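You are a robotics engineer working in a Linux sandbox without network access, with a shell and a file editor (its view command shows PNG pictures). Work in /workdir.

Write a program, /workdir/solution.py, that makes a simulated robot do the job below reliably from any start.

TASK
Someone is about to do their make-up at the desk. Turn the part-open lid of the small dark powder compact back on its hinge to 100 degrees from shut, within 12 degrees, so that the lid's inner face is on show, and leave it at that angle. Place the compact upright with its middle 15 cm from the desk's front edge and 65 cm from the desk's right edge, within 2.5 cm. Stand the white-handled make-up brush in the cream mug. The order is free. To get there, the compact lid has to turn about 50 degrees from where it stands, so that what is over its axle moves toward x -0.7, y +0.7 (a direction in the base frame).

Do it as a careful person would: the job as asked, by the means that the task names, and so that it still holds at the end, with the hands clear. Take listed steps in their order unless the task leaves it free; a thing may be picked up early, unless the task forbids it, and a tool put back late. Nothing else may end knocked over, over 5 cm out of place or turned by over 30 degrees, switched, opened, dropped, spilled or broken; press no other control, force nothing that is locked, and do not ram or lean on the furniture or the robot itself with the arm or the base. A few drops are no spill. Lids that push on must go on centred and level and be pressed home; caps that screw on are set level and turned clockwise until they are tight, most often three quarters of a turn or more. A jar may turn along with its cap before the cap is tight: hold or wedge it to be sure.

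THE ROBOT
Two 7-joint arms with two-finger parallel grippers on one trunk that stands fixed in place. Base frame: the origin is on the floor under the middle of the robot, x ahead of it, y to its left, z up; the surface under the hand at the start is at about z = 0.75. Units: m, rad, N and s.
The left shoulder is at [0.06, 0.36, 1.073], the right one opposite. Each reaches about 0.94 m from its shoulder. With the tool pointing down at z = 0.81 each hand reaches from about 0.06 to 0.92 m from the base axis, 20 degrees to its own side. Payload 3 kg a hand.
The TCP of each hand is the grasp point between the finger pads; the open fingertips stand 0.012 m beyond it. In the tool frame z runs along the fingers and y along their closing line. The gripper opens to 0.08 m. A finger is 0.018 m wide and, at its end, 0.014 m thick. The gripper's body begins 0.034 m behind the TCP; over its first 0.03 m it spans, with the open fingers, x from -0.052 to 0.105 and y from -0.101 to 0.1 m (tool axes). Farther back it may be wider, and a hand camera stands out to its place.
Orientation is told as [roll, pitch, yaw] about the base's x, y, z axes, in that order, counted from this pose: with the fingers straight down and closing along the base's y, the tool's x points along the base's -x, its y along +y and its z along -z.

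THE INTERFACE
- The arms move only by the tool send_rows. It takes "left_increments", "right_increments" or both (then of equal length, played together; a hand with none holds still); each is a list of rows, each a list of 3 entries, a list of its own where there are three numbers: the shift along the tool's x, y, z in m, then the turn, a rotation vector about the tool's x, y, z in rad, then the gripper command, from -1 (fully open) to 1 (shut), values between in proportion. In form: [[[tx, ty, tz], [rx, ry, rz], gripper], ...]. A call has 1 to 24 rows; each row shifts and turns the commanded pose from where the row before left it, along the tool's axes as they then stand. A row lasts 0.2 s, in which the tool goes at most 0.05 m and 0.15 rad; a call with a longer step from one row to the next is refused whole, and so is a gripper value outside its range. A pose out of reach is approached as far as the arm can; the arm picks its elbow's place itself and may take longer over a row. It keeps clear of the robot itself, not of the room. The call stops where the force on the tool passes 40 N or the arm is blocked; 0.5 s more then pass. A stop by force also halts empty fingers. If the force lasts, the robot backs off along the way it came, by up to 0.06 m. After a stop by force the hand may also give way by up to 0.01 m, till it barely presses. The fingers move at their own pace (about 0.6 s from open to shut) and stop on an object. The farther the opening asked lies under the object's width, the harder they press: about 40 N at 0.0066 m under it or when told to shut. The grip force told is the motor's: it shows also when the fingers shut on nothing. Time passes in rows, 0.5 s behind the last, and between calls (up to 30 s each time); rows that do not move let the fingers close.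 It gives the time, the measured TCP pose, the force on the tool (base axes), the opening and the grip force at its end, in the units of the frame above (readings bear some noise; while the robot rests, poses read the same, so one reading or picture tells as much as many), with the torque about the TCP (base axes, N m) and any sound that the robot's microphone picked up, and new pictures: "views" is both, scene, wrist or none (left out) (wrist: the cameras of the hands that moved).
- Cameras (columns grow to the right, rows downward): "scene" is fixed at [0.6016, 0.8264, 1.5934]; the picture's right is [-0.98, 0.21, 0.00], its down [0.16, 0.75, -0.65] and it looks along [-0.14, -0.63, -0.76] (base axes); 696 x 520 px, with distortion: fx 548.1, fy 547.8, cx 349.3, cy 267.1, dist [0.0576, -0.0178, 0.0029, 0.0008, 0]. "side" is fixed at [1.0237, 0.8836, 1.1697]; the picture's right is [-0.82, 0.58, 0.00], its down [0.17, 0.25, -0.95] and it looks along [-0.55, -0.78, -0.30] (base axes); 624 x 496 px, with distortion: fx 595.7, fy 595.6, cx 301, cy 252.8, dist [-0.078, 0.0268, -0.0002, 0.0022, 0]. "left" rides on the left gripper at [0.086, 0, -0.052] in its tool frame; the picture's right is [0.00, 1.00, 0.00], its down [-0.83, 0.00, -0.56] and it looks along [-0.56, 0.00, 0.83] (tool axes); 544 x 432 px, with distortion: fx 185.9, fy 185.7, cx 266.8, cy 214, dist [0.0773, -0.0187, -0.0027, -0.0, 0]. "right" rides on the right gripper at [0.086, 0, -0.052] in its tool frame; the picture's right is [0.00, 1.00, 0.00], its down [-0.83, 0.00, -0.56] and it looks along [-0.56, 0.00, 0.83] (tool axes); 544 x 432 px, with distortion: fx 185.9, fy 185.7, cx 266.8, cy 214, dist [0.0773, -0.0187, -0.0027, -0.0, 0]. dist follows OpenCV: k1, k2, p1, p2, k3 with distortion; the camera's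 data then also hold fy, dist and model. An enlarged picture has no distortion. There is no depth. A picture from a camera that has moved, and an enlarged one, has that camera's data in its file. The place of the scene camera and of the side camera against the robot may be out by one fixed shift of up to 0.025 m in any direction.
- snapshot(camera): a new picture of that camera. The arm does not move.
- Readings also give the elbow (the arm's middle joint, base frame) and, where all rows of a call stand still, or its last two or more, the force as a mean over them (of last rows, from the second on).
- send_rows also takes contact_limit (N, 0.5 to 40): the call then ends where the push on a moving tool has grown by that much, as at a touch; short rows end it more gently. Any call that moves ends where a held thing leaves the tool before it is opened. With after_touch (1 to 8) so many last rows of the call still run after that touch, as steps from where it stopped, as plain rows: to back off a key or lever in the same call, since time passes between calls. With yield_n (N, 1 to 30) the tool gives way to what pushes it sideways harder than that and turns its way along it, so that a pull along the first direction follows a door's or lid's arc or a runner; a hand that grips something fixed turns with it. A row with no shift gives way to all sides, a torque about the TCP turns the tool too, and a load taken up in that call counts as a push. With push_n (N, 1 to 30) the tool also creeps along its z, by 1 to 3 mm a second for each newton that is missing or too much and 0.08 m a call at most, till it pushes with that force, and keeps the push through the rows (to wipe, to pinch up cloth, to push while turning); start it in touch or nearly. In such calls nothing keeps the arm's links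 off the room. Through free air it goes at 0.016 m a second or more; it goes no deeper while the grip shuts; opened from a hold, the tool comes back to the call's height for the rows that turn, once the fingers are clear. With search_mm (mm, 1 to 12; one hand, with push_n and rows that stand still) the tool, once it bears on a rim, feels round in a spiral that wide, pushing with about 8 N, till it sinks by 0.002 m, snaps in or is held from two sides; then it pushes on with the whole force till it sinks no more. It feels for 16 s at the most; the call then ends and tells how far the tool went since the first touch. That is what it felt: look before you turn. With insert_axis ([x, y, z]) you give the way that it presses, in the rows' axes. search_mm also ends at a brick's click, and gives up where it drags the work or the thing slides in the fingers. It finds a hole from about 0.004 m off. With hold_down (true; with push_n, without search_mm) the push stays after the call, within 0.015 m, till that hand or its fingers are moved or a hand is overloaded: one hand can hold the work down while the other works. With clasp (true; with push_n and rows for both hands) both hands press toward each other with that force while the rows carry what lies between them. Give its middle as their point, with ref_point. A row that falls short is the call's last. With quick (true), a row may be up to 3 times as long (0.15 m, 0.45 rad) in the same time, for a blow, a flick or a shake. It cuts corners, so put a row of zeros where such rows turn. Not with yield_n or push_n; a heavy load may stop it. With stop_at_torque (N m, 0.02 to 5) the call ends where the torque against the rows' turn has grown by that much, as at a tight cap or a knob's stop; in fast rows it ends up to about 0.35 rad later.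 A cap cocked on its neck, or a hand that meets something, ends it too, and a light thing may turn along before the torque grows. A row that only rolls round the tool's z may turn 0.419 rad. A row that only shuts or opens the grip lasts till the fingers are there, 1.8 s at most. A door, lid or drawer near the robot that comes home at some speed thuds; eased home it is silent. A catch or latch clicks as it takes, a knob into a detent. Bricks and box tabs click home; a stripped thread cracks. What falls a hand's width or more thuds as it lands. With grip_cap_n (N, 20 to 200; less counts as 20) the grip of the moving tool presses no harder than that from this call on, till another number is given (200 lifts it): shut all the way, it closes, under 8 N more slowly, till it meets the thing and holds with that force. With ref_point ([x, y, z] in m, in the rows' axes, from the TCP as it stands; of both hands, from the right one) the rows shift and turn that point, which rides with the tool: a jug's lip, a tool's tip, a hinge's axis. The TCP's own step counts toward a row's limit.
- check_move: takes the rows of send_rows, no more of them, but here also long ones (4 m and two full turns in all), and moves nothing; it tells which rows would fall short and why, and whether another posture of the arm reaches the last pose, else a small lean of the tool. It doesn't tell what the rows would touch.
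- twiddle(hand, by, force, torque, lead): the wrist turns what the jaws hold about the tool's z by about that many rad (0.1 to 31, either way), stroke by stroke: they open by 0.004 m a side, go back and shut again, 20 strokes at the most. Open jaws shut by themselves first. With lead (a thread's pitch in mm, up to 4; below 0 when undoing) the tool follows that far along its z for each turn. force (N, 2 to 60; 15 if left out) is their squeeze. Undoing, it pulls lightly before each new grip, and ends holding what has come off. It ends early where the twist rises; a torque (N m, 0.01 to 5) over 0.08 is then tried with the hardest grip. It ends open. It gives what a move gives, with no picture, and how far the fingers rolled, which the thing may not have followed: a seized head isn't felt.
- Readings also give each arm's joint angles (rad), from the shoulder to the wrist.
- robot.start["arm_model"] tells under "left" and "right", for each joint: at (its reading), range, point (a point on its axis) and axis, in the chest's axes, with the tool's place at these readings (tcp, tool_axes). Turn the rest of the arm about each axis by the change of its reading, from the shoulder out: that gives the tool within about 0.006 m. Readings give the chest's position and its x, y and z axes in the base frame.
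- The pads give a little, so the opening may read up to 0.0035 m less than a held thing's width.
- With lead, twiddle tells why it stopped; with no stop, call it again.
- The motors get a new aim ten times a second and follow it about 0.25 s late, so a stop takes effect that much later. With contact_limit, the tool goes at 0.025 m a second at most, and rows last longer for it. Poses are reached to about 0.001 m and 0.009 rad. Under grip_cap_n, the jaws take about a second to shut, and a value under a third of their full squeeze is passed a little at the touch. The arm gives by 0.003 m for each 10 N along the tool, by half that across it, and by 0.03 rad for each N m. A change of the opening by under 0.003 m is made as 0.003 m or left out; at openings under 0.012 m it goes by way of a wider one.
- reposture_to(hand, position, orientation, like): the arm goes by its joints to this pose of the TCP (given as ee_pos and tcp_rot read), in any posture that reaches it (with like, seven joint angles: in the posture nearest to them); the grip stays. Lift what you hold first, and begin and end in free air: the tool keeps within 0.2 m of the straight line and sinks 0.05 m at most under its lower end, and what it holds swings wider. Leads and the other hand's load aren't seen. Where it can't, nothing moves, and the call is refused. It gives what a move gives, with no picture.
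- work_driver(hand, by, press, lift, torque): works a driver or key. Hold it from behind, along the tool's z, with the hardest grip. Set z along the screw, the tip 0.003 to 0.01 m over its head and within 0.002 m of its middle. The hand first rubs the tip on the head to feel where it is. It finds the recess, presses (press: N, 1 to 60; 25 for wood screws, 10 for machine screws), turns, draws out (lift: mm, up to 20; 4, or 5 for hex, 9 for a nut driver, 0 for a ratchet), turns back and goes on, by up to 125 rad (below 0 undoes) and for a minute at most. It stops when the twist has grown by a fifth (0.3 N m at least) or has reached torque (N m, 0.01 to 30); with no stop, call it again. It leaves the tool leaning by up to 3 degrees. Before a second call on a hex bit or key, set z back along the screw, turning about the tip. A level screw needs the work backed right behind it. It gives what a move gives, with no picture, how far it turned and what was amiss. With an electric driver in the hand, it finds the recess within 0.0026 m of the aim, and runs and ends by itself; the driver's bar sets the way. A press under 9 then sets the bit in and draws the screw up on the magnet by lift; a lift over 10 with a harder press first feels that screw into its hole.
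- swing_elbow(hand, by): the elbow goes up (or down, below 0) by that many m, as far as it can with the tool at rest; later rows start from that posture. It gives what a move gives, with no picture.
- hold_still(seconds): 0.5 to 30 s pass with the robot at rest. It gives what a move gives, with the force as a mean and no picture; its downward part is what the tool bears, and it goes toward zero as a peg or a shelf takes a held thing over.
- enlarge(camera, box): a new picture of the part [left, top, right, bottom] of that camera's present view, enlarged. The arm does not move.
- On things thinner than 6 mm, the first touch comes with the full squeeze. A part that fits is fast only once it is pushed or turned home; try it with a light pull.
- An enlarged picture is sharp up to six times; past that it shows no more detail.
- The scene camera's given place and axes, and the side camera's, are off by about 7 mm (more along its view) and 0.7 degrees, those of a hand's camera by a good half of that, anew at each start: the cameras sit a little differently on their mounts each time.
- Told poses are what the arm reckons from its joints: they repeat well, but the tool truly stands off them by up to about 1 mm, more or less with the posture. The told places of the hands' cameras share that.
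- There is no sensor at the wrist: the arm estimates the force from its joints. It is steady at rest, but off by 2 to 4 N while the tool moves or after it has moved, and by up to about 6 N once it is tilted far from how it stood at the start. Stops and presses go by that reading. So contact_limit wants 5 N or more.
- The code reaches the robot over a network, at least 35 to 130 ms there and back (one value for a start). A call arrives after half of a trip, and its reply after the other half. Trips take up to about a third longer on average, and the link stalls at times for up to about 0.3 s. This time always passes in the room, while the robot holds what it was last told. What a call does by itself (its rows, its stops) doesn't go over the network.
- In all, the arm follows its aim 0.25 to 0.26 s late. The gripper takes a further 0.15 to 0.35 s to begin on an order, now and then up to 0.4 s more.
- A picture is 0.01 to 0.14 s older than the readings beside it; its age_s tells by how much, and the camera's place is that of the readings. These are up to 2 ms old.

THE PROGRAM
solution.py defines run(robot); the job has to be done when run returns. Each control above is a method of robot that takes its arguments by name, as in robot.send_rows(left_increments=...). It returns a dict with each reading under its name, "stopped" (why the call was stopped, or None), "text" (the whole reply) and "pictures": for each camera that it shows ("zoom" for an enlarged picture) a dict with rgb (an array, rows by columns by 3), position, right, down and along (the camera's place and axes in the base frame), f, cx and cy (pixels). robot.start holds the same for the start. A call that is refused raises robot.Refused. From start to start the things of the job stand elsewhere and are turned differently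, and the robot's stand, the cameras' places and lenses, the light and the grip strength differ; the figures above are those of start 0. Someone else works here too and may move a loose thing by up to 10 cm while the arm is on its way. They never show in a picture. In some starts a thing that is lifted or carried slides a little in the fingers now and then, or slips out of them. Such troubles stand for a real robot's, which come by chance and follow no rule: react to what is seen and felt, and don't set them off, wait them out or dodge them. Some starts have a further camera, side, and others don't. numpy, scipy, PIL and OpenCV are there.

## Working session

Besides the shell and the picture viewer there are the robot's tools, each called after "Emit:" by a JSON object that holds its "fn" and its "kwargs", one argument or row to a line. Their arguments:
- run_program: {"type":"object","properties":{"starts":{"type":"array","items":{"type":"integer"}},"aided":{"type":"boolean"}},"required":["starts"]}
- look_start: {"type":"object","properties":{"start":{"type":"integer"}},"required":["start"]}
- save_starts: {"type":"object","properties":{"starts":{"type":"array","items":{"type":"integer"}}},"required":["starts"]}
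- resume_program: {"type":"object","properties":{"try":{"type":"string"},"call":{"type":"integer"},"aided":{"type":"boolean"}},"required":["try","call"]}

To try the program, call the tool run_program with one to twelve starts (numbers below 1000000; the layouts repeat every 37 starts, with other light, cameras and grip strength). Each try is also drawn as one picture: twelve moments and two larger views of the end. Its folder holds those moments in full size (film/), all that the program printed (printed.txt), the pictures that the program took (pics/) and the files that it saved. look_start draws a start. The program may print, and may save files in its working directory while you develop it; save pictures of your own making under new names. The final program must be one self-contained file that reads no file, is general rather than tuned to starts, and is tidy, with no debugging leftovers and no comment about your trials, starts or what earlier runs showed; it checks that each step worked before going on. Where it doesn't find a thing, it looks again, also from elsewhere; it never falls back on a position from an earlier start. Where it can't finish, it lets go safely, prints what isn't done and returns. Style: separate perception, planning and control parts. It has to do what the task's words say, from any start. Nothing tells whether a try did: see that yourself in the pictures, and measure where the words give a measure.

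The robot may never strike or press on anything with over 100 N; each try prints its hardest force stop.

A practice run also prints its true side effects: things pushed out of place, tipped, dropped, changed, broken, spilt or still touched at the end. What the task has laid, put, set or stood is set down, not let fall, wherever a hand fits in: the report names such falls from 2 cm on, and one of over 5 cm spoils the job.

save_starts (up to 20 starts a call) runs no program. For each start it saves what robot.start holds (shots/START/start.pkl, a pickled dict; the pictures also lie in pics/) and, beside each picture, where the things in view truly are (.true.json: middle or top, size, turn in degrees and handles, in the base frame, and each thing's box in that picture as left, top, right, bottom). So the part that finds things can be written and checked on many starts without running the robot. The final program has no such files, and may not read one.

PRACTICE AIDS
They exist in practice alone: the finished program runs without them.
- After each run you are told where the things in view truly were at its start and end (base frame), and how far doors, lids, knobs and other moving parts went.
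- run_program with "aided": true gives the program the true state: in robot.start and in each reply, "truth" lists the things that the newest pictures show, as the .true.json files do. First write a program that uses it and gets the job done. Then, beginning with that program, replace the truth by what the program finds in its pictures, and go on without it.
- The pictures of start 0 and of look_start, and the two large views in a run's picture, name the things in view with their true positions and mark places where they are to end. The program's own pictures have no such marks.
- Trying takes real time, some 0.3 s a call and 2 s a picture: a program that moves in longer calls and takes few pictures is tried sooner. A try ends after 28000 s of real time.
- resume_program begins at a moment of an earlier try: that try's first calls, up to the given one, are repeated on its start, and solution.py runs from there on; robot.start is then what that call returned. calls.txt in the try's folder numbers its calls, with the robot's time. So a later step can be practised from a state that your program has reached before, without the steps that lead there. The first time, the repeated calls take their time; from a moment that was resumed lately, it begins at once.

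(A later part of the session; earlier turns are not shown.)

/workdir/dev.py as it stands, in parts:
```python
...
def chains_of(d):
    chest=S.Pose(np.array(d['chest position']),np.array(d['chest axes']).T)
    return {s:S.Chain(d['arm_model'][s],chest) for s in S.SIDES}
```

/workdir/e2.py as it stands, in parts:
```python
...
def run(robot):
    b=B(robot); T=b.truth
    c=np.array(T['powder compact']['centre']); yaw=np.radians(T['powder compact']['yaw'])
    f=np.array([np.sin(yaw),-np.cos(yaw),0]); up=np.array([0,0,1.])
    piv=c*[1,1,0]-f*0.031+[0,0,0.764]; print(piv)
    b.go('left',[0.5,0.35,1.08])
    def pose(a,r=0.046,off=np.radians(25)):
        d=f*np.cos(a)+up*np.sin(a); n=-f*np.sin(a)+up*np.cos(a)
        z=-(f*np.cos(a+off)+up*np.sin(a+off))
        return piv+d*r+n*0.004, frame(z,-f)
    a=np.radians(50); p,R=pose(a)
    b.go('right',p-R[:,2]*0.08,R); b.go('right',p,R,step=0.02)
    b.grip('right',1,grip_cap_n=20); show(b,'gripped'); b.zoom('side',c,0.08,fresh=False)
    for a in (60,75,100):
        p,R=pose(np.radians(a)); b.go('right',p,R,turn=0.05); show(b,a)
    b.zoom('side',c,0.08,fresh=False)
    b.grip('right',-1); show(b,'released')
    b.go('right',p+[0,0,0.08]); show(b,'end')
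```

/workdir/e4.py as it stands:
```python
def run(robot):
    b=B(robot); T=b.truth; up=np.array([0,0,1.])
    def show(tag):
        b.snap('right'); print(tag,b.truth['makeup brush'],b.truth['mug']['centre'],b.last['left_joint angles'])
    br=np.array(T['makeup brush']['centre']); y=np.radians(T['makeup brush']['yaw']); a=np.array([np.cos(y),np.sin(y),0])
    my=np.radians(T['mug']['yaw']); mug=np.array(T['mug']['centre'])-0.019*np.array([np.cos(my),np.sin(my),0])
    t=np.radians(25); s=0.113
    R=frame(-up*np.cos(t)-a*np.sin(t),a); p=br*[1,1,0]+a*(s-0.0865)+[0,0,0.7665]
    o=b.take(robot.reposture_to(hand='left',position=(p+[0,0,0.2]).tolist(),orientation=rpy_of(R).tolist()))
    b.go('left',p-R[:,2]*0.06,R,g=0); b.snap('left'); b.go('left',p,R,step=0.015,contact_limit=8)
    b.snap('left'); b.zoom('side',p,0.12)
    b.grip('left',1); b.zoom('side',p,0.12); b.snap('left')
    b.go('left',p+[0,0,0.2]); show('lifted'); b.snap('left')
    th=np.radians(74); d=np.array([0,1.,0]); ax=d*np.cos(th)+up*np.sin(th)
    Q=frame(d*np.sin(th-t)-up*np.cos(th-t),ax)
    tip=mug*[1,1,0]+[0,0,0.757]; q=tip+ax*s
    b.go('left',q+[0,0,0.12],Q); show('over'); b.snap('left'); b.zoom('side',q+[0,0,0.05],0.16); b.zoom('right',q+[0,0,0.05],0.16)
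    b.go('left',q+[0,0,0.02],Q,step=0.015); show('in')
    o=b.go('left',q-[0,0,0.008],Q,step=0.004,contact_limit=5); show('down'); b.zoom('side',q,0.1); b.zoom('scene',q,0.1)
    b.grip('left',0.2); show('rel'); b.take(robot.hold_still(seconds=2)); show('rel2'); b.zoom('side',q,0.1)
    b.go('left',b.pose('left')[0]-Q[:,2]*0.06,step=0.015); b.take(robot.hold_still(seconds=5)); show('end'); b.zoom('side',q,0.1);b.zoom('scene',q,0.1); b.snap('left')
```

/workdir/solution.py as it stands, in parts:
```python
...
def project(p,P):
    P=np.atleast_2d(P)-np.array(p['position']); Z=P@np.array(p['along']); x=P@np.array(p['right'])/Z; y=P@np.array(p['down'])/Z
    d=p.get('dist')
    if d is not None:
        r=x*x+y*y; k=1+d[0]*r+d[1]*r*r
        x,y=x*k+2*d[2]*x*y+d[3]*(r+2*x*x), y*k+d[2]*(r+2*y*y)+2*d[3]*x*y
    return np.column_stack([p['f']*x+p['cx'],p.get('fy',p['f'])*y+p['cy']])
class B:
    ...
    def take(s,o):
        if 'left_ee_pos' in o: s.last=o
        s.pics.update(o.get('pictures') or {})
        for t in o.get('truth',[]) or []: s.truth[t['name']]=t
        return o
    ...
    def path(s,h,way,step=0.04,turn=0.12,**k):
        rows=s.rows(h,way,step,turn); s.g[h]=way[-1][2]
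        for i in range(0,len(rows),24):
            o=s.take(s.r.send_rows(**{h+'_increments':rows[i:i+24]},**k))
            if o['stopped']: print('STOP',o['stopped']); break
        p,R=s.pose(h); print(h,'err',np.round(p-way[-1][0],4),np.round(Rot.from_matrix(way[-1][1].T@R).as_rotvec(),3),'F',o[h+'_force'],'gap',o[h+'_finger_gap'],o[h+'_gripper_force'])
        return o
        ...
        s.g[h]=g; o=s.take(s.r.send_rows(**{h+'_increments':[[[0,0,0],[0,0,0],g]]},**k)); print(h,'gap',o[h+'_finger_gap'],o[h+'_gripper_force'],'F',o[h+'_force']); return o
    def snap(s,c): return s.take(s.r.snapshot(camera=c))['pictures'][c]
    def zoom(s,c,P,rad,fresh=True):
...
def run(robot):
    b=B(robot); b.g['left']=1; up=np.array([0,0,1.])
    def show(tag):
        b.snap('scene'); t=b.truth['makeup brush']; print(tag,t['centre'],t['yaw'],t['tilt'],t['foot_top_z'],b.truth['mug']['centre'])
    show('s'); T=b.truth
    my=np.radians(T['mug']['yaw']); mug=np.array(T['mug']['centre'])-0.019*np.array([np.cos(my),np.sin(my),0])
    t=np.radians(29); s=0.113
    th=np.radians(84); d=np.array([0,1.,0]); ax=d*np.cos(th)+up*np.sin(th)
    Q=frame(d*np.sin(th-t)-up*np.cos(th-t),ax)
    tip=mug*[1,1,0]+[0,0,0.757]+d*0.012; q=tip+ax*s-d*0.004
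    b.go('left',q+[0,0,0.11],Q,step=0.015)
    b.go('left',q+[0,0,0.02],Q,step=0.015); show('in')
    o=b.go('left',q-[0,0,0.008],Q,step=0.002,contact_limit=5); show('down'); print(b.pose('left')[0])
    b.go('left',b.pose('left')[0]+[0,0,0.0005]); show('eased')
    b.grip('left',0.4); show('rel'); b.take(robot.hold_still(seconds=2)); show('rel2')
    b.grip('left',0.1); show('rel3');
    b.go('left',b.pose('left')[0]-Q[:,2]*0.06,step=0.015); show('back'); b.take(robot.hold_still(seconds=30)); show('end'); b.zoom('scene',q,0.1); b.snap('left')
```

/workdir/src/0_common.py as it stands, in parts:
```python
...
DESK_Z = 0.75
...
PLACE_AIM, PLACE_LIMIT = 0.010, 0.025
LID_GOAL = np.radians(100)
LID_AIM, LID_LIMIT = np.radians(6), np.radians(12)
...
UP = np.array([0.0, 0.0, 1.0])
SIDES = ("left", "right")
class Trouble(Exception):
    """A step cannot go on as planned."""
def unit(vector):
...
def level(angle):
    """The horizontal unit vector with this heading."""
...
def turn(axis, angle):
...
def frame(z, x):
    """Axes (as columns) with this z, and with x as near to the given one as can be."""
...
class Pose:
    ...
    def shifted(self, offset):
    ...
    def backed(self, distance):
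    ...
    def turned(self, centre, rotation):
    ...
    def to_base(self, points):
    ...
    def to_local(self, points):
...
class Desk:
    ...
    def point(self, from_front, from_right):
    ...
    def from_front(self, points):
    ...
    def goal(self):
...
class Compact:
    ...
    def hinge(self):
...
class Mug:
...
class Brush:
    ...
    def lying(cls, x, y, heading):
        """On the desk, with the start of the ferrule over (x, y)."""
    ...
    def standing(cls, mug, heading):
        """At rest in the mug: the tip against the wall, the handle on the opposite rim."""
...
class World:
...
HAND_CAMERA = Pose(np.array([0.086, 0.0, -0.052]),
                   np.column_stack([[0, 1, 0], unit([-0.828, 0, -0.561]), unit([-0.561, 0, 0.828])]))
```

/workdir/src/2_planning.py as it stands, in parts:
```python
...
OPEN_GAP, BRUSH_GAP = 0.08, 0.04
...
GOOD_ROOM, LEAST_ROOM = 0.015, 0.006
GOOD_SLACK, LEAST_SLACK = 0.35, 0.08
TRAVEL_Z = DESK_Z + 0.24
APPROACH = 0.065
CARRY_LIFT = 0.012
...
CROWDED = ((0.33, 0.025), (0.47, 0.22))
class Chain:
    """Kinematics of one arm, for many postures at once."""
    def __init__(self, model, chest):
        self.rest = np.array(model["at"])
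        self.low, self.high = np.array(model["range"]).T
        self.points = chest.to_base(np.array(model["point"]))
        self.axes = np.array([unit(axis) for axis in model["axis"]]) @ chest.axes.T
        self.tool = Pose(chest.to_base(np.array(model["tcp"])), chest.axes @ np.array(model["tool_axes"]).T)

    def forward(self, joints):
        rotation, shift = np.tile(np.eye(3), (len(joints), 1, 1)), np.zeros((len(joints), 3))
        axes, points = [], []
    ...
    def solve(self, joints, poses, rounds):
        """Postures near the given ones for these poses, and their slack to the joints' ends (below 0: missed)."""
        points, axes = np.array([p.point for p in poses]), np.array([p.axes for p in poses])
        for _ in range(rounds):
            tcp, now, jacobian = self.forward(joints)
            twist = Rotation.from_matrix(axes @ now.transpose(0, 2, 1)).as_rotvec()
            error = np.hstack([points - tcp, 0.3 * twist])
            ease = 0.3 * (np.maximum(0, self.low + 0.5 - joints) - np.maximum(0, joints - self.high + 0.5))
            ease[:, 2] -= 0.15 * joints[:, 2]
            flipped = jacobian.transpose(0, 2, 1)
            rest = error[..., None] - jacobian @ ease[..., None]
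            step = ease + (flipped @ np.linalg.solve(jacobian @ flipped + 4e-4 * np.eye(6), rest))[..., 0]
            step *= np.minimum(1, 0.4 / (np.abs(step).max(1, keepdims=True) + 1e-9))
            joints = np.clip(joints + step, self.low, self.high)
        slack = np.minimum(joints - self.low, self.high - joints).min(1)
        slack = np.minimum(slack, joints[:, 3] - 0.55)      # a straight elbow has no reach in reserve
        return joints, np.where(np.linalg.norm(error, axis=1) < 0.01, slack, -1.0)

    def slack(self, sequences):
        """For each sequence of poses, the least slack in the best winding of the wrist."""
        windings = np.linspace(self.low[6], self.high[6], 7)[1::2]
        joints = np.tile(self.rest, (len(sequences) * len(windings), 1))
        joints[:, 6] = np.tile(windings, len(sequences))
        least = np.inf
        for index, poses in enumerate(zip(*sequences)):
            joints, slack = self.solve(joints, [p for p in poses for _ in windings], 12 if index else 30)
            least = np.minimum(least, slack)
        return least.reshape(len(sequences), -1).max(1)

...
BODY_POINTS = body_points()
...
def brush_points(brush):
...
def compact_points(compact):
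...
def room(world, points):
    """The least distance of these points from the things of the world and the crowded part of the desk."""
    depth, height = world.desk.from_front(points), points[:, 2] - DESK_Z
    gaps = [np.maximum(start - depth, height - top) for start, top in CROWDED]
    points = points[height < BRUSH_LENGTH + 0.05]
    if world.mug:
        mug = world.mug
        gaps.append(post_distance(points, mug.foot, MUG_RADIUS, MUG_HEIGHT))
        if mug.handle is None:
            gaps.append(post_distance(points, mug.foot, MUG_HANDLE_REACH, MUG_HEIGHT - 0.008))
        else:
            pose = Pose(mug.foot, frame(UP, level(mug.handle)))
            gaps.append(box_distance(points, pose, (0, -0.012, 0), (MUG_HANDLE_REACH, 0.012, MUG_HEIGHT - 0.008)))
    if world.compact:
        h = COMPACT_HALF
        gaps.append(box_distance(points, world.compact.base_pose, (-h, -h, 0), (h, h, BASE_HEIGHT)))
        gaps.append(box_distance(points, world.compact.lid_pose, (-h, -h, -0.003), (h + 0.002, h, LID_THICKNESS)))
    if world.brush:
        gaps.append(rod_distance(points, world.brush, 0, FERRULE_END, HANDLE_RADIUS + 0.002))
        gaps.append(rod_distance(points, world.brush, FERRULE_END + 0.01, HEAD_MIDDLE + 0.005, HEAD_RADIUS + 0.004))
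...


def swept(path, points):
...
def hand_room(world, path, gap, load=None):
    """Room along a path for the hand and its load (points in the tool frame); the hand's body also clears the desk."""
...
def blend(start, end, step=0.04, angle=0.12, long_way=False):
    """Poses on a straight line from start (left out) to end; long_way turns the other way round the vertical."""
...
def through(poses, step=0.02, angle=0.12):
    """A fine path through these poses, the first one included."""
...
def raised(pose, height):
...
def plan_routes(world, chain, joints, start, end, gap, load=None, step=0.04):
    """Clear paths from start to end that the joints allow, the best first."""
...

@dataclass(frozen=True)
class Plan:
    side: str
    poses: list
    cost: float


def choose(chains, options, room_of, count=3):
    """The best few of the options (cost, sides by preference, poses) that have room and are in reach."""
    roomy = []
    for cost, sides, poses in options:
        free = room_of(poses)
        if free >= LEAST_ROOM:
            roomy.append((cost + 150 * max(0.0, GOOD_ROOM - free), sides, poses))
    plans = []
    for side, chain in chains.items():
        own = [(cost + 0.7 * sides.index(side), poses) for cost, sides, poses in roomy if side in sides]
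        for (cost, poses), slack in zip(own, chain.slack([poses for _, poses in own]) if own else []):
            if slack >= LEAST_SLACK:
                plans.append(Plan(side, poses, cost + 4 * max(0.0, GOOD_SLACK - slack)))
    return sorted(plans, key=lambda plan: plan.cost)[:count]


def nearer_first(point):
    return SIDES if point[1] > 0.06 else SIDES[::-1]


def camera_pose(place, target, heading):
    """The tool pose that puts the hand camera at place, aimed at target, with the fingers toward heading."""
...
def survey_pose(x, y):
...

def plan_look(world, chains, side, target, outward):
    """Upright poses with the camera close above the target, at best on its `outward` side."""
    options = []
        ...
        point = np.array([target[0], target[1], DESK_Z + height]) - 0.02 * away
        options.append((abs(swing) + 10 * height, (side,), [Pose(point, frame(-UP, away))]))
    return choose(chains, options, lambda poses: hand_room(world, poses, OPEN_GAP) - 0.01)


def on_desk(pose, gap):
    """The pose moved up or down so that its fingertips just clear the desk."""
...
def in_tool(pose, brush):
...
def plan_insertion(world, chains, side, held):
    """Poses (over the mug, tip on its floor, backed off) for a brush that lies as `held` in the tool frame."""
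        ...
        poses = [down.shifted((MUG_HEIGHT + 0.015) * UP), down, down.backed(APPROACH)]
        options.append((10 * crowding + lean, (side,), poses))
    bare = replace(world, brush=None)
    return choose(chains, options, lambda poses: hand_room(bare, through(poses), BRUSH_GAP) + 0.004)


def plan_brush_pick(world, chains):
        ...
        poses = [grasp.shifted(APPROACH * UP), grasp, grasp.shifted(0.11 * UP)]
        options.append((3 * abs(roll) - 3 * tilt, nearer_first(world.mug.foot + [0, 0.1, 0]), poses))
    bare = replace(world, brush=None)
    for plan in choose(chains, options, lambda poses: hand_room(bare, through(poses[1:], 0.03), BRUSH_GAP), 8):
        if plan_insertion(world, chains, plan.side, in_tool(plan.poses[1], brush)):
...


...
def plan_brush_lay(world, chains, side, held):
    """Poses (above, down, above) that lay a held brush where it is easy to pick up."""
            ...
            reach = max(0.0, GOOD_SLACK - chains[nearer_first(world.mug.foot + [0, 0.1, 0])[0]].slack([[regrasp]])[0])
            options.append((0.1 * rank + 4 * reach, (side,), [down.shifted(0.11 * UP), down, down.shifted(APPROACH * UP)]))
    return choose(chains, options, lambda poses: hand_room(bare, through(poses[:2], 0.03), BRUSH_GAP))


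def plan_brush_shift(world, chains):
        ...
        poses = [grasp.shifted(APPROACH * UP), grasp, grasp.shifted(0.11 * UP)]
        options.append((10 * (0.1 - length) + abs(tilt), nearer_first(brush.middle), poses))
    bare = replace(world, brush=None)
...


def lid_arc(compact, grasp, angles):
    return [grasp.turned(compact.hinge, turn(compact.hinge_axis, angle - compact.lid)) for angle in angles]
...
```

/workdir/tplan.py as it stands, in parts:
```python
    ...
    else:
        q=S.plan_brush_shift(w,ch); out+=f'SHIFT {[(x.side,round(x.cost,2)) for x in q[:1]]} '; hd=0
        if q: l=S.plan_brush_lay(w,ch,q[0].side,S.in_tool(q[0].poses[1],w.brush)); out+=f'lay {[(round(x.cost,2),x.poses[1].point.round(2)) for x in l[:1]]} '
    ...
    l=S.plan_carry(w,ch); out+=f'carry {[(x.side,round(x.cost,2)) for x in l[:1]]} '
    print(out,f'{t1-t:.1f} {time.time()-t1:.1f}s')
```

```bash
cd /workdir/src; python3 - <<'E'
s=open('2_planning.py').read()
s=s.replace("joints[:, 3] - 0.55)","joints[:, 3] - 0.65)")
s=s[:s.index("def lid_arc")]+'''def lid_grasp(compact, offset, flip):
    """Fingers on the lid's side edges; the hand is `offset` further round the hinge than the lid itself."""
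    lid = compact.lid_pose
    axes = turn(compact.hinge_axis, offset) @ frame(-lid.axes[:, 0], -flip * lid.axes[:, 2])
    return Pose(lid.to_base(np.array([0.012, 0, LID_THICKNESS / 2])), axes)


def lid_pinch(compact, swing, flip):
    """Fingers on the lid's two faces, for where the hand has no room along the hinge."""
    lid = compact.lid_pose
    axes = turn(lid.axes[:, 2], swing) @ frame(-lid.axes[:, 0], flip * lid.axes[:, 1])
    return Pose(lid.to_base(np.array([0.014, 0, LID_THICKNESS / 2])), axes)


def base_grasp(compact, tilt, flip):
    """Fingers on the base's sides, the hand tilted away from the open lid."""
    ahead = level(compact.heading)
    axes = frame(-np.cos(tilt) * UP - np.sin(tilt) * ahead, flip * ahead)
    return on_desk(Pose(compact.foot + 0.008 * ahead, axes), OPEN_GAP)


def plan_lid(world, chains):
    """Poses (backed off, on the lid, half way, at the goal angle, backed off) that turn the lid on its hinge."""
    compact, options = world.compact, []
    sweep = LID_GOAL - compact.lid
    for offset, flip in product(np.radians([-22, -10, 2, 14, 26, 38, 48]), (1, -1)):
        grasp = lid_grasp(compact, offset, flip)
        arc = [grasp.turned(compact.hinge, turn(compact.hinge_axis, part * sweep)) for part in (0, 0.5, 1)]
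        lean = abs(compact.lid + sweep / 2 + offset - np.pi / 2)
        poses = [grasp.backed(APPROACH)] + arc + [arc[-1].backed(APPROACH)]
        options.append(Option(1.5 * lean - 0.1 * flip, nearer_first(compact.foot), poses, OPEN_GAP))
    bare = replace(world, compact=None)
    return choose(chains, options, lambda option: hand_room(bare, through(option.poses), OPEN_GAP))


def plan_compact_move(world, chains, grasps, lifts):
    """Poses (backed off, grasp, lifted, over the goal, down, backed off) for grasps given as (cost, pose, gap)."""
    compact, options = world.compact, []
    bare, alone = replace(world, compact=None), replace(world, mug=None, brush=None)
    for cost, grasp, gap in grasps:
        own = room(alone, grasp.to_base(BODY_POINTS)) + 0.004
        if min(own, hand_room(bare, [grasp], gap)) < LEAST_ROOM:
            continue
        for spin, lift in product(np.radians([0, 30, -30, 60, -60, 90, -90, 125, -125]), lifts):
            down = grasp.turned(compact.foot, turn(UP, spin)).shifted(world.desk.goal - compact.foot)
            carry = [grasp, grasp.shifted(lift * UP), down.shifted(lift * UP), down]
            options.append(Option(cost + 0.6 * abs(spin) + 20 * lift, nearer_first(compact.foot),
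                                  [grasp.backed(APPROACH)] + carry + [down.backed(APPROACH)], gap))

    def room_of(option):
        load = option.poses[1].to_local(compact_points(compact))
        free = hand_room(bare, through(option.poses, 0.03, 0.25), option.gap)
        return min(free, room(replace(bare, desk=None), swept(through(option.poses[1:5]), load)))

    return choose(chains, options, room_of)


def plan_carry(world, chains):
    """Lift the open compact by its base and set it down at the goal."""
    grasps = [(abs(tilt - 0.38) - 0.1 * flip, base_grasp(world.compact, tilt, flip), OPEN_GAP)
              for tilt, flip in product(np.radians([12, 22, 32]), (1, -1))]
    return plan_compact_move(world, chains, grasps, (CARRY_LIFT, 0.2))


def plan_draw(world, chains):
    """Draw the compact over the desk by its lid, for where its base is out of reach or hemmed in."""
    compact = world.compact
    grasps = [(abs(lean), lid_grasp(compact, np.pi / 2 - compact.lid + lean, flip), OPEN_GAP)
              for lean, flip in product(np.radians([0, -22, 22]), (1, -1))]
    grasps += [(2 + abs(swing), lid_pinch(compact, swing, flip), BRUSH_GAP)
               for swing, flip in product(np.radians([0, -25, 25]), (1, -1))]
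    return plan_compact_move(world, chains, grasps, (0.0,))


'''
old=s[s.index("@dataclass(frozen=True)\nclass Plan:"):s.index("def nearer_first")]
s=s.replace(old,'''@dataclass(frozen=True)
class Option:
    cost: float
    sides: tuple            # the arms that may do it, the preferred one first
    poses: list
    gap: float              # opening of the fingers on the way

    @property
    def side(self):
        return self.sides[0]


def choose(chains, options, room_of, count=4):
    """The best few of the options that have room and are in reach, each with one arm chosen."""
    chosen, waiting = [], sorted(options, key=lambda option: option.cost)
    while waiting and (len(chosen) < count or waiting[0].cost < chosen[count - 1].cost):
        batch, waiting = [(option, room_of(option)) for option in waiting[:12]], waiting[12:]
        for side, chain in chains.items():
            own = [(option, free) for option, free in batch if side in option.sides and free >= LEAST_ROOM]
            for (option, free), slack in zip(own, chain.slack([option.poses for option, _ in own]) if own else []):
                if slack >= LEAST_SLACK:
                    extra = 0.7 * option.sides.index(side) + 150 * max(0, GOOD_ROOM - free) + 4 * max(0, GOOD_SLACK - slack)
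                    chosen.append(replace(option, cost=option.cost + extra, sides=(side,)))
        chosen.sort(key=lambda option: option.cost)
    return chosen[:count]


''')
s=s.replace("options.append((abs(swing) + 10 * height, (side,), [Pose(point, frame(-UP, away))]))","options.append(Option(abs(swing) + 10 * height, (side,), [Pose(point, frame(-UP, away))], OPEN_GAP))")
s=s.replace("lambda poses: hand_room(world, poses, OPEN_GAP) - 0.01","lambda option: hand_room(world, option.poses, OPEN_GAP) - 0.01")
s=s.replace("options.append((10 * crowding + lean, (side,), poses))","options.append(Option(10 * crowding + lean, (side,), poses, BRUSH_GAP))")
s=s.replace("lambda poses: hand_room(bare, through(poses), BRUSH_GAP) + 0.004","lambda option: hand_room(bare, through(option.poses), BRUSH_GAP) + 0.004")
s=s.replace("options.append((3 * abs(roll) - 3 * tilt, nearer_first(world.mug.foot + [0, 0.1, 0]), poses))","options.append(Option(3 * abs(roll) - 3 * tilt, nearer_first(world.mug.foot), poses, BRUSH_GAP))")
s=s.replace("lambda poses: hand_room(bare, through(poses[1:], 0.03), BRUSH_GAP)","lambda option: hand_room(bare, through(option.poses[1:], 0.03), BRUSH_GAP)")
s=s.replace("nearer_first(world.mug.foot + [0, 0.1, 0])","nearer_first(world.mug.foot)")
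s=s.replace("options.append((0.1 * rank + 4 * reach, (side,), [down.shifted(0.11 * UP), down, down.shifted(APPROACH * UP)]))","poses = [down.shifted(0.11 * UP), down, down.shifted(APPROACH * UP)]\n            options.append(Option(0.1 * rank + 4 * reach, (side,), poses, BRUSH_GAP))")
s=s.replace("lambda poses: hand_room(bare, through(poses[:2], 0.03), BRUSH_GAP)","lambda option: hand_room(bare, through(option.poses[:2], 0.03), BRUSH_GAP)")
s=s.replace("options.append((10 * (0.1 - length) + abs(tilt), nearer_first(brush.middle), poses))","options.append(Option(10 * (0.1 - length) + abs(tilt), nearer_first(brush.middle), poses, BRUSH_GAP))")
s=s.replace('''    depth, height = world.desk.from_front(points), points[:, 2] - DESK_Z
    gaps = [np.maximum(start - depth, height - top) for start, top in CROWDED]
''','''    gaps, height = [np.ones(1)], points[:, 2] - DESK_Z
    if world.desk:
        gaps += [np.maximum(start - world.desk.from_front(points), height - top) for start, top in CROWDED]
''')
open('2_planning.py','w').write(s)
E
cd ..; sed -i 's/round(x.cost,2)/round(float(x.cost),2)/g' tplan.py; sed -i "s/    print(out,f/    if not l: l=S.plan_draw(w,ch); out+=f'draw {[(x.side,round(float(x.cost),2)) for x in l[:1]]} '\n    print(out,f/" tplan.py; python3 tplan.py
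```

```text
0: pick left -1.31 ins 0.34 az 45 | lid [('right', -0.07)] carry [('right', 0.14)]  0.7 0.9s
1: pick left 0.29 ins 0.21 az 23 | lid [('right', -0.04)] carry [('right', 0.31)]  0.5 1.0s
2: pick left -1.31 ins 0.34 az 23 | lid [('right', -0.07)] carry [('right', 0.14)]  1.2 1.1s
3: pick left -0.79 ins 0.21 az 45 | lid [('right', 0.13)] carry [('right', 0.34)]  0.6 0.6s
4: pick left -0.94 ins 0.28 az 23 | lid [('right', 0.13)] carry [('right', 0.34)]  1.4 1.8s
5: pick left -1.31 ins 0.34 az 90 | lid [('right', 1.77)] carry [] draw [('right', 0.0)]  0.9 2.1s
6: pick left -1.31 ins 0.34 az 0 | lid [('left', 1.83)] carry [('right', 0.14)]  1.2 1.3s
7: pick left 0.04 ins 0.28 az 23 | lid [('left', 1.23)] carry [] draw [('right', 0.0)]  1.9 2.5s
8: pick left -0.51 ins 0.21 az 23 | lid [('right', 0.13)] carry [('right', 0.14)]  0.6 1.0s
9: pick right -0.61 ins 0.34 az 0 | lid [('right', -0.07)] carry [('right', 0.31)]  1.3 1.0s
10: pick left -1.31 ins 0.34 az 23 | lid [('right', -0.07)] carry [('right', 0.15)]  1.3 0.5s
11: pick left -1.31 ins 0.34 az 90 | lid [('right', -0.07)] carry [('right', 0.14)]  0.6 0.5s
12: pick left -1.31 ins 0.34 az 0 | lid [('right', 0.5)] carry [] draw [('right', 0.0)]  0.6 2.4s
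13: pick left -0.53 ins 0.34 az 23 | lid [('right', 0.18)] carry [('right', 0.14)]  1.7 0.5s
14: SHIFT [('right', 0.0)] lay [(0.0, array([ 0.6 , -0.19,  0.76]))] | lid [('right', 1.07)] carry [('right', 0.14)]  0.8 0.6s
15: pick left -1.31 ins 0.34 az 23 | lid [('right', 1.56)] carry [] draw [('right', 0.0)]  1.3 2.1s
16: pick left -1.25 ins 0.34 az 23 | lid [('right', -0.07)] carry [('right', 0.31)]  0.6 0.5s
17: pick left -1.31 ins 0.34 az 0 | lid [('right', 0.76)] carry [('left', 0.84)]  0.6 1.0s
18: pick right -0.35 ins 0.34 az 0 | lid [('right', 0.24)] carry [('right', 0.14)]  0.8 0.6s
19: pick right -0.61 ins 0.62 az 45 | lid [('right', 0.54)] carry [('right', 0.14)]  1.3 0.9s
20: pick left -0.79 ins 0.21 az 23 | lid [('right', 0.44)] carry [('right', 0.14)]  0.6 1.3s
21: SHIFT [('right', 0.0)] lay [(0.0, array([0.56, 0.  , 0.76]))] | lid [('right', -0.07)] carry [('right', 0.14)]  1.2 0.4s
22: pick left 0.35 ins 0.21 az 22 | lid [('right', 0.56)] carry [('right', 0.55)]  0.2 0.9s
23: pick left -1.31 ins 0.34 az 23 | lid [('right', 0.13)] carry [('right', 0.34)]  0.8 0.6s
24: pick left -0.94 ins 0.28 az 68 | lid [('right', 0.53)] carry [('right', 0.31)]  0.6 0.5s
25: pick left -1.15 ins 0.34 az 90 | lid [('right', 0.24)] carry [('right', 0.14)]  0.6 0.5s
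26: pick left -1.09 ins 0.34 az 23 | lid [('right', 0.03)] carry [('right', 0.52)]  0.6 0.9s
27: pick left -1.31 ins 0.34 az 22 | lid [('right', 0.02)] carry [('right', 0.14)]  0.7 0.6s
28: pick left -1.31 ins 0.34 az 23 | lid [('right', 0.44)] carry [('right', 0.14)]  0.7 0.7s
29: pick right -0.61 ins 0.34 az 0 | lid [('right', -0.07)] carry [('right', 0.31)]  0.6 0.5s
30: pick left -1.31 ins 0.34 az 23 | lid [('right', 0.8)] carry [('right', 1.17)]  0.5 1.2s
31: pick left -1.31 ins 0.34 az 45 | lid [('right', 0.13)] carry [('right', 0.35)]  0.7 1.0s
32: pick left -1.31 ins 0.34 az 23 | lid [('right', 0.13)] carry [('right', 0.34)]  0.7 0.8s
33: pick right -0.61 ins 0.34 az 0 | lid [('right', 0.13)] carry [('right', 0.34)]  0.5 0.7s
34: pick left -1.04 ins 0.34 az 23 | lid [('right', 0.44)] carry [('right', 0.14)]  0.7 0.7s
35: pick left -1.05 ins 0.34 az 112 | lid [('right', -0.07)] carry [('right', 0.66)]  0.6 0.8s
36: pick left -1.31 ins 0.34 az 23 | lid [('right', 0.5)] carry [] draw [('right', 0.0)]  0.6 2.2s
```

```bash
cd /workdir/src; cat > 1_perception.py <<'E'
# ======================================================================================
# Perception
# ======================================================================================

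class View:
    """A picture with the geometry of its camera; `shift` corrects the camera's place, in its own axes."""

    def __init__(self, picture, shift=(0.0, 0.0, 0.0)):
        self.rgb = picture["rgb"]
        axes = np.column_stack([unit(picture[key]) for key in ("right", "down", "along")])
        self.pose = Pose(np.array(picture["position"]) + axes @ shift, axes)
        self.focal = np.array([picture["f"], picture.get("fy", picture["f"])])
        self.centre = np.array([picture["cx"], picture["cy"]])
        self.distortion = np.array(picture.get("dist", np.zeros(5)), float)
        self.size = np.array(self.rgb.shape[1::-1])

    def project(self, points):
        local = self.pose.to_local(points)
        x, y = np.moveaxis(np.clip(local[..., :2] / np.maximum(local[..., 2:], 1e-3), -1.9, 1.9), -1, 0) \
            if self.distortion.any() else np.moveaxis(local[..., :2] / np.maximum(local[..., 2:], 1e-3), -1, 0)
        k1, k2, p1, p2, _ = self.distortion
        r2 = x * x + y * y
        radial = 1 + k1 * np.minimum(r2, 3.2) + k2 * np.minimum(r2, 3.2) ** 2
        bent = [x * radial + 2 * p1 * x * y + p2 * (r2 + 2 * x * x), y * radial + p1 * (r2 + 2 * y * y) + 2 * p2 * x * y]
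        return np.stack(bent, -1) * self.focal + self.centre

    def shows(self, points, border=0):
        pixels = self.project(points)
        return ((pixels >= border) & (pixels <= self.size - 1 - border)).all(-1)

    def scale(self, point):
        """Pixels per metre at this point."""
        return self.focal[0] / self.pose.to_local(point)[2]


E
cat > 3_control.py <<'E'
# ======================================================================================
# Control
# ======================================================================================

TOOL_DOWN = np.diag([-1.0, 1.0, -1.0])
ROWS_PER_CALL = 24
TOUCH_N, BUMP_N = 6.0, 9.0
GENTLE_GRIP_N, FIRM_GRIP_N = 20.0, 60.0
ROUNDS = 14


class NoWay(Trouble):
    """No pose with room and in reach was found for a step."""


class Link:
    """The robot with its latest readings."""

    def __init__(self, robot):
        self.robot, self.readings = robot, robot.start

    def call(self, control, **arguments):
        try:
            reply = getattr(self.robot, control)(**arguments)
        except self.robot.Refused as refusal:
            raise Trouble(f"{control} was refused: {refusal}") from refusal
        if "left_ee_pos" in reply:
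            self.readings = reply
        return reply


class Arm:
    """One arm with its gripper and camera."""

    def __init__(self, link, side):
        self.link, self.side = link, side
        start = link.robot.start
        self.chain = Chain(start["arm_model"][side], Pose(np.array(start["chest position"]), np.array(start["chest axes"]).T))
        self.lens = start["pictures"][side]
        self.camera_shift = np.zeros(3)
        self.aimed_gap = OPEN_GAP

    @property
    def pose(self):
        readings = self.link.readings
        axes = Rotation.from_euler("xyz", readings[f"{self.side}_tcp_rot"]).as_matrix() @ TOOL_DOWN
        return Pose(np.array(readings[f"{self.side}_ee_pos"]), axes)

    @property
    def joints(self):
        return np.array(self.link.readings[f"{self.side}_joint angles"])

    @property
    def gap(self):
        return self.link.readings[f"{self.side}_finger_gap"]

    def rows(self, path):
        rows, last = [], self.pose
        for pose in path:
            twist = Rotation.from_matrix(last.axes.T @ pose.axes).as_rotvec()
            rows.append([last.to_local(pose.point).tolist(), twist.tolist(), 1 - 2 * self.aimed_gap / OPEN_GAP])
            last = pose
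        return rows

    def send(self, control, path, **options):
        return self.link.call(control, **{f"{self.side}_increments": self.rows(path)}, **options)

    def can_follow(self, path):
        picks = np.unique(np.linspace(0, len(path) - 1, ROWS_PER_CALL).round().astype(int))
        try:
            return "every row is in reach" in self.send("check_move", [path[i] for i in picks])["text"]
        except Trouble:
            return False

    def is_at(self, goal, distance=0.004, angle=0.04):
        twist = Rotation.from_matrix(self.pose.axes.T @ goal.axes).magnitude()
        return np.linalg.norm(self.pose.point - goal.point) < distance and twist < angle

    def follow(self, path, **options):
        """Moves along a path; tells whether the hand got to its end."""
        for first in range(0, len(path), ROWS_PER_CALL):
            part = path[first:first + ROWS_PER_CALL]
            if self.send("send_rows", part, **options)["stopped"] or not self.is_at(part[-1], 0.006, 0.025):
                return self.is_at(path[-1], 0.002) if options else self.is_at(path[-1])
        return True

    def move(self, goal, step=0.03, angle=0.12):
        if not self.follow(blend(self.pose, goal, step, angle)):
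            raise Trouble(f"the {self.side} hand was stopped on its way")

    def feel(self, goal, limit):
        """Goes slowly toward the goal until it touches something; tells how far short it stopped."""
        self.follow(blend(self.pose, goal, 0.005), contact_limit=limit)
        return np.linalg.norm(self.pose.point - goal.point)

    def open(self, gap):
        if abs(gap - self.aimed_gap) > 1e-4:
            self.aimed_gap = gap
            self.send("send_rows", [self.pose])

    def close(self, force):
        self.aimed_gap = 0.0
        self.send("send_rows", [self.pose], grip_cap_n=force)
        self.wait(0.5)

    def wait(self, seconds):
        self.link.call("hold_still", seconds=seconds)

    def expected_view(self):
        """What the camera would show from here, without taking a picture."""
        pose = self.pose
        right, down, along = (pose.axes @ HAND_CAMERA.axes).T
        return View({**self.lens, "position": pose.to_base(HAND_CAMERA.point), "right": right, "down": down, "along": along},
                    self.camera_shift)

    def picture(self):
        return self.link.call("snapshot", camera=self.side)["pictures"][self.side]

    def wide_view(self):
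        return View(self.picture(), self.camera_shift)

    def close_view(self, point, radius):
        """An enlarged view round a point, or None if the camera faces elsewhere."""
        view = self.expected_view()
        if not view.shows(point, 12) or view.scale(point) < 0:
            return None
        pixels = view.project(point + radius * np.vstack([np.eye(3), -np.eye(3)]) @ view.pose.axes.T * 1.0)
        low = np.clip(pixels.min(0), 0, view.size).astype(int)
        high = np.clip(pixels.max(0) + 1, 0, view.size).astype(int)
        reply = self.link.call("enlarge", camera=self.side, box=[*low.tolist(), *high.tolist()])
        return View(reply["pictures"]["zoom"], self.camera_shift)


class Job:
    """Looks at the desk, does the first step that is still open, and looks again."""

    def __init__(self, robot):
        self.link = Link(robot)
        self.arms = {side: Arm(self.link, side) for side in SIDES}
        self.chains = {side: arm.chain for side, arm in self.arms.items()}
        self.world = World(None)

    def other(self, arm):
        return self.arms[SIDES[arm.side == "left"]]

    # ---- getting about ---------------------------------------------------------------

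    def try_travel(self, arm, goal, then=(), load=None):
        """Takes a clear route to the goal from which the poses of `then` can be followed; tells whether there was one."""
        world = self.world if load is None else replace(self.world, brush=None)
        onward = through([goal, *then], 0.06, 0.3)[1:]
        gap = max(arm.aimed_gap, arm.gap)
        for path in plan_routes(world, arm.chain, arm.joints, arm.pose, goal, gap, load, 0.04 if load is None else 0.025):
            if arm.can_follow(path + onward):
                if not arm.follow(path):
                    raise Trouble(f"the {arm.side} hand was stopped on its way")
                return True
        return False

    def travel(self, arm, goal):
        if not arm.is_at(goal) and not self.try_travel(arm, goal):
            self.unwind(arm, raised(goal, TRAVEL_Z + 0.05))
            if not self.try_travel(arm, goal):
                raise NoWay(f"the {arm.side} hand finds no route")

    def unwind(self, arm, pose):
        """Goes by the joints to a pose high over the desk, in an easy posture."""
        arm.follow(blend(arm.pose, raised(arm.pose, TRAVEL_Z + 0.05)))
        angles = Rotation.from_matrix(pose.axes @ TOOL_DOWN).as_euler("xyz")
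        self.link.call("reposture_to", hand=arm.side, position=pose.point.tolist(), orientation=angles.tolist(),
                       like=arm.chain.posture(pose).tolist())

    def start_on(self, plans, load=None):
        """Takes a hand to the first pose of the first plan that its arm can carry out."""
        for plan in plans:
            if self.try_travel(self.arms[plan.side], plan.poses[0], plan.poses[1:], load):
                return plan
        raise NoWay("no plan can be reached")

    def stand_aside(self, arm, target):
        """Puts the idle hand out of the other's way, with its camera on the target."""
        self.travel(arm, watch_pose(arm.side, target))

    # ---- grasping --------------------------------------------------------------------

    def reach_for(self, name, planner):
        """Brings the open fingers round a thing, which is looked at twice on the way; gives the arm and its plan."""
        plan = next(iter(planner(self.world, self.chains)), None)
        if plan is None:
            raise NoWay(f"no grasp on the {name}")
        arm, target = self.arms[plan.side], getattr(self.world, name).middle
        self.stand_aside(self.other(arm), target)
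        arm.open(OPEN_GAP)
        self.start_on(plan_look(self.world, self.chains, arm.side, target, plan.poses[1].axes[:, 0]))
        self.measure(arm, name)
        arm.open(plan.gap)
        plan = self.start_on(planner(self.world, {arm.side: arm.chain}))
        arm.open(plan.gap)
        self.confirm(arm, name)
        for _ in range(2):
            if arm.feel(plan.poses[1], BUMP_N) < 0.003:
                return arm, plan
        arm.move(plan.poses[0])
        raise Trouble(f"the hand met something on its way to the {name}")

    def take(self, arm, plan, force, widths):
        arm.close(force)
        if not widths[0] < arm.gap < widths[1]:
            gap = arm.gap
            self.let_go(arm, plan.gap, plan.poses[0])
            raise Trouble(f"the fingers closed to {gap * 1000:.0f} mm")

    def let_go(self, arm, gap, retreat):
        arm.open(gap)
        arm.wait(0.5)
        arm.move(retreat, 0.015)

    def set_down(self, arm, pose):
        """Lowers what the hand holds until it touches; tells how far above the pose that was."""
        arm.feel(pose.shifted(-0.002 * UP), TOUCH_N)
        if arm.pose.point[2] - pose.point[2] > 0.004:
            arm.feel(pose.shifted(-0.002 * UP), TOUCH_N)
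        return arm.pose.point[2] - pose.point[2]

    # ---- the compact -----------------------------------------------------------------

    def turn_lid(self):
        arm, plan = self.reach_for("compact", plan_lid)
        self.take(arm, plan, GENTLE_GRIP_N, (0.055, 0.068))
        compact = self.world.compact
        arc = [plan.poses[1].turned(compact.hinge, turn(compact.hinge_axis, angle))
               for angle in np.linspace(0, LID_GOAL - compact.lid, 16)[1:]]
        turned = arm.follow(arc)
        self.let_go(arm, plan.gap, arm.pose.backed(APPROACH))
        if not turned:
            raise Trouble("the lid did not turn all the way")
        self.world = replace(self.world, compact=replace(compact, lid=LID_GOAL))

    def move_compact(self, planner, force):
        arm, plan = self.reach_for("compact", planner)
        self.take(arm, plan, force, (0.055, 0.068) if plan.gap == OPEN_GAP else (0.003, 0.012))
        held_gap = arm.gap
        _, _, lifted, over, down, _ = plan.poses
        carried = arm.follow(through([arm.pose, lifted, over], 0.015, 0.08)[1:])
        if arm.gap > held_gap - 0.006 and lifted.point[2] > down.point[2]:
            self.set_down(arm, down if carried else arm.pose.shifted((down.point[2] - arm.pose.point[2]) * UP))
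        self.let_go(arm, plan.gap, arm.pose.backed(APPROACH))
        if not carried:
            raise Trouble("the compact did not get to its place")
        self.world = replace(self.world, compact=replace(self.world.compact, x=self.world.desk.goal[0], y=self.world.desk.goal[1]))

    def carry_compact(self):
        self.move_compact(plan_carry, FIRM_GRIP_N)

    def draw_compact(self):
        self.move_compact(plan_draw, GENTLE_GRIP_N)

    # ---- the brush -------------------------------------------------------------------

    def lift_brush(self, planner):
        """Picks the brush up; gives the arm and how the brush lies in its tool frame."""
        arm, plan = self.reach_for("brush", planner)
        self.take(arm, plan, FIRM_GRIP_N, (0.006, 0.027))
        held = in_tool(arm.pose, self.world.brush)
        held = Brush(held.tip * [1, 0, 1], unit(held.axis * [1, 0, 1])) if abs(arm.pose.axes[2, 1]) < 0.05 else held
        self.watch_grip(arm, "grasped")
        arm.move(plan.poses[2], 0.015)
        self.watch_grip(arm, "lifted")
        return arm, held

    def require_hold(self, arm):
        if arm.gap < 0.004:
            raise Trouble("the brush slipped out of the fingers")

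    def lay_brush(self, arm, held):
        plan = self.start_on(plan_brush_lay(self.world, self.chains, arm.side, held), brush_points(held))
        self.require_hold(arm)
        arm.move(plan.poses[1].shifted(0.02 * UP), 0.02)
        self.set_down(arm, plan.poses[1].shifted(0.002 * UP))
        self.let_go(arm, plan.gap, plan.poses[2])

    def shift_brush(self):
        self.lay_brush(*self.lift_brush(plan_brush_shift))

    def stand_brush(self):
        arm, held = self.lift_brush(plan_brush_pick)
        self.require_hold(arm)
        watcher = self.other(arm)
        self.stand_aside(watcher, self.world.mug.middle)
        plan = self.start_on(plan_insertion(self.world, self.chains, arm.side, held), brush_points(held))
        self.watch_grip(arm, "over")
        self.require_hold(arm)
        over, down, _ = plan.poses
        arm.feel(down.shifted(0.06 * UP), TOUCH_N)
        short = self.set_down(arm, down)
        print("short", short)
        self.watch_grip(arm, "down")
        self.let_go(arm, plan.gap, arm.pose.backed(APPROACH))
        self.watch_grip(arm, "released")

    # ---- the whole job ---------------------------------------------------------------

    def open_steps(self):
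        """The steps that are still to do, the preferred one first."""
        world, steps = self.world, []
        if world.brush and world.mug and not world.brush.stands:
            steps += [self.stand_brush, self.shift_brush]
        if world.compact:
            lid_set = abs(world.compact.lid - LID_GOAL) < LID_AIM
            if not lid_set:
                steps.append(self.turn_lid)
            if np.linalg.norm(world.compact.foot - world.desk.goal) > PLACE_AIM:
                steps += [self.carry_compact] * int(lid_set) + [self.draw_compact]
        return steps

    def work(self):
        for _ in range(ROUNDS):
            self.survey()
            steps = self.open_steps()
            if not steps:
                return
            for step in steps:
                try:
                    print("step", step.__name__)
                    step()
                    break
                except NoWay as trouble:
                    print(f"{step.__name__}: {trouble}")
                except Trouble as trouble:
                    print(f"{step.__name__}: {trouble}")
                    break


def run(robot):
    Job(robot).work()
E
python3 - <<'E'
s=open('2_planning.py').read()
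s=s.replace('''    def slack(self, sequences):
        """For each sequence of poses, the least slack in the best winding of the wrist."""
        windings = np.linspace(self.low[6], self.high[6], 7)[1::2]
        joints = np.tile(self.rest, (len(sequences) * len(windings), 1))
        joints[:, 6] = np.tile(windings, len(sequences))
        least = np.inf
        for index, poses in enumerate(zip(*sequences)):
            joints, slack = self.solve(joints, [p for p in poses for _ in windings], 12 if index else 30)
''','''    def posture(self, pose):
        """The posture with the most slack for a pose."""
        joints, slack = self.solve(self.seeds, [pose] * len(self.seeds), 30)
        return joints[slack.argmax()]

    def slack(self, sequences):
        """For each sequence of poses, the least slack in the best winding of the wrist."""
        joints, least = np.tile(self.seeds, (len(sequences), 1)), np.inf
        for index, poses in enumerate(zip(*sequences)):
            joints, slack = self.solve(joints, [p for p in poses for _ in self.seeds], 12 if index else 30)
''')
s=s.replace('''np.array(model["tool_axes"]).T)
''','''np.array(model["tool_axes"]).T)
        self.seeds = np.tile(self.rest, (3, 1))
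        self.seeds[:, 6] = np.linspace(self.low[6], self.high[6], 7)[1::2]
''')
s=s.replace('''def plan_look(''','''def watch_pose(side, target):
    """Well to that hand's own side of the target, looking across at it."""
    sign = 1 if side == "left" else -1
    place = np.array([0.5, sign * np.clip(sign * target[1] + 0.45, 0.05, 0.62), DESK_Z + 0.36])
    return camera_pose(place, target + [0, 0, 0.03], -sign * np.pi / 2)


def plan_look(''')
open('2_planning.py','w').write(s)
E
cd ..; cat > aid.py <<'E'

# ---------------- practice only ----------------
import pickle as _pk
LOG=[]; TR={}
_call=Link.call
def _brief(t):
    return (tuple(t['centre']),t.get('yaw'),t.get('tilt'),t.get('now'))
def call(self,control,**a):
    r=_call(self,control,**a)
    if r.get('stopped'): print('   stopped:',r['stopped'][:110])
    if control=='check_move' and 'every row' not in r['text']: print('   check:',r['text'][:260].replace('\n',' | '))
    if r.get('pictures'):
        for t in r.get('truth',[]):
            n=t['name']
            if n in('powder compact','compact lid','mug','makeup brush') and n in TR and _brief(t)!=_brief(TR[n]): print('   truth',self.readings['clock'],n,_brief(t))
            TR[n]=t
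    return r
Link.call=call
def world_of(T):
    r=np.radians
    k=T['desk front']['top']; desk=Desk(np.array([k[0]-0.13,k[1]-0.63,0.75]),0.)
    c=T['powder compact']; comp=Compact(*c['centre'][:2],r(c['yaw']-90),r(T['compact lid']['now']))
    m=T['mug']; p=np.array(m['centre'])-0.019*level(r(m['yaw'])); mug=Mug(p[0],p[1],r(m['yaw']))
    b=T['makeup brush']; p=np.array(b['centre'])+0.0045*level(r(b['yaw'])); br=Brush.lying(p[0],p[1],r(b['yaw']))
    if b['tilt']>30: br=Brush.standing(mug,r(b['yaw']))
    return World(desk,comp,mug,br)
def log(job,tag,arm,view):
    if view is None: return
    rd=job.link.readings
    LOG.append(dict(tag=tag,side=arm.side,jpg=cv2.imencode('.png',view.rgb)[1],cam=dict(position=view.pose.point,right=view.pose.axes[:,0],down=view.pose.axes[:,1],along=view.pose.axes[:,2],f=view.focal[0],fy=view.focal[1],cx=view.centre[0],cy=view.centre[1],dist=view.distortion),truth=dict(TR),rd={k:v for k,v in rd.items() if k.startswith(('left_','right_','clock'))}))
def survey(self):
    if not TR:
        for t in self.link.robot.start['truth']: TR[t['name']]=t
    x=0.56 if self.world.desk is None else self.world.desk.corner[0]+0.07
    for side,y in sorted((('left',0.27),('right',-0.33)),key=lambda s:-abs(self.arms[s[0]].pose.point[1]-s[1])):
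        arm=self.arms[side]; self.travel(arm,survey_pose(x,y)); arm.open(OPEN_GAP)
    for arm in self.arms.values(): log(self,'survey',arm,arm.wide_view())
    self.world=w=world_of(TR)
    for n,rad in (('compact',0.07),('mug',0.1),('brush',0.13)):
        p=getattr(w,n).middle; arm=self.arms[nearer_first(p+[0,0.09,0])[0]]; log(self,'far '+n,arm,arm.close_view(p,rad))
def measure(self,arm,name):
    log(self,'look wide',arm,arm.wide_view())
    log(self,'look '+name,arm,arm.close_view(getattr(self.world,name).middle,0.07 if name=='compact' else 0.12))
    old=getattr(self.world,name).middle; self.world=world_of(TR)
    if np.linalg.norm(old-getattr(self.world,name).middle)>0.02: raise Trouble('moved before look')
def confirm(self,arm,name):
    log(self,'confirm '+name,arm,arm.close_view(getattr(self.world,name).middle,0.07))
    old=getattr(self.world,name).middle; self.world=world_of(TR)
    if np.linalg.norm(old-getattr(self.world,name).middle)>0.005: raise Trouble('moved before confirm')
def watch_grip(self,arm,tag):
    log(self,'grip '+tag,arm,arm.wide_view()); b=TR['makeup brush']; y,t=np.radians([b['yaw'],b['tilt']])
    print('   in hand',tag,arm.pose.to_local(np.array(b['centre'])).round(4),((np.cos(t)*level(y)+np.sin(t)*UP)@arm.pose.axes).round(3),arm.gap)
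    if tag in('over','down'):
        o=self.other(arm); log(self,'watch '+tag,o,o.close_view(self.world.mug.rim+[0,0,0.04 if tag=='over' else 0],0.14))
Job.survey=survey; Job.measure=measure; Job.confirm=confirm; Job.watch_grip=watch_grip
_run=run
def run(robot):
    try: _run(robot)
    finally: _pk.dump(LOG,open('log.pkl','wb'))
E
cat > build.sh <<'E'
#!/bin/bash
cd /workdir; cat src/0_common.py src/1_perception.py src/2_planning.py src/3_control.py "$@" > solution.py; python3 -m py_compile solution.py
E
chmod +x build.sh; ./build.sh aid.py
```

```text
(no output)
```

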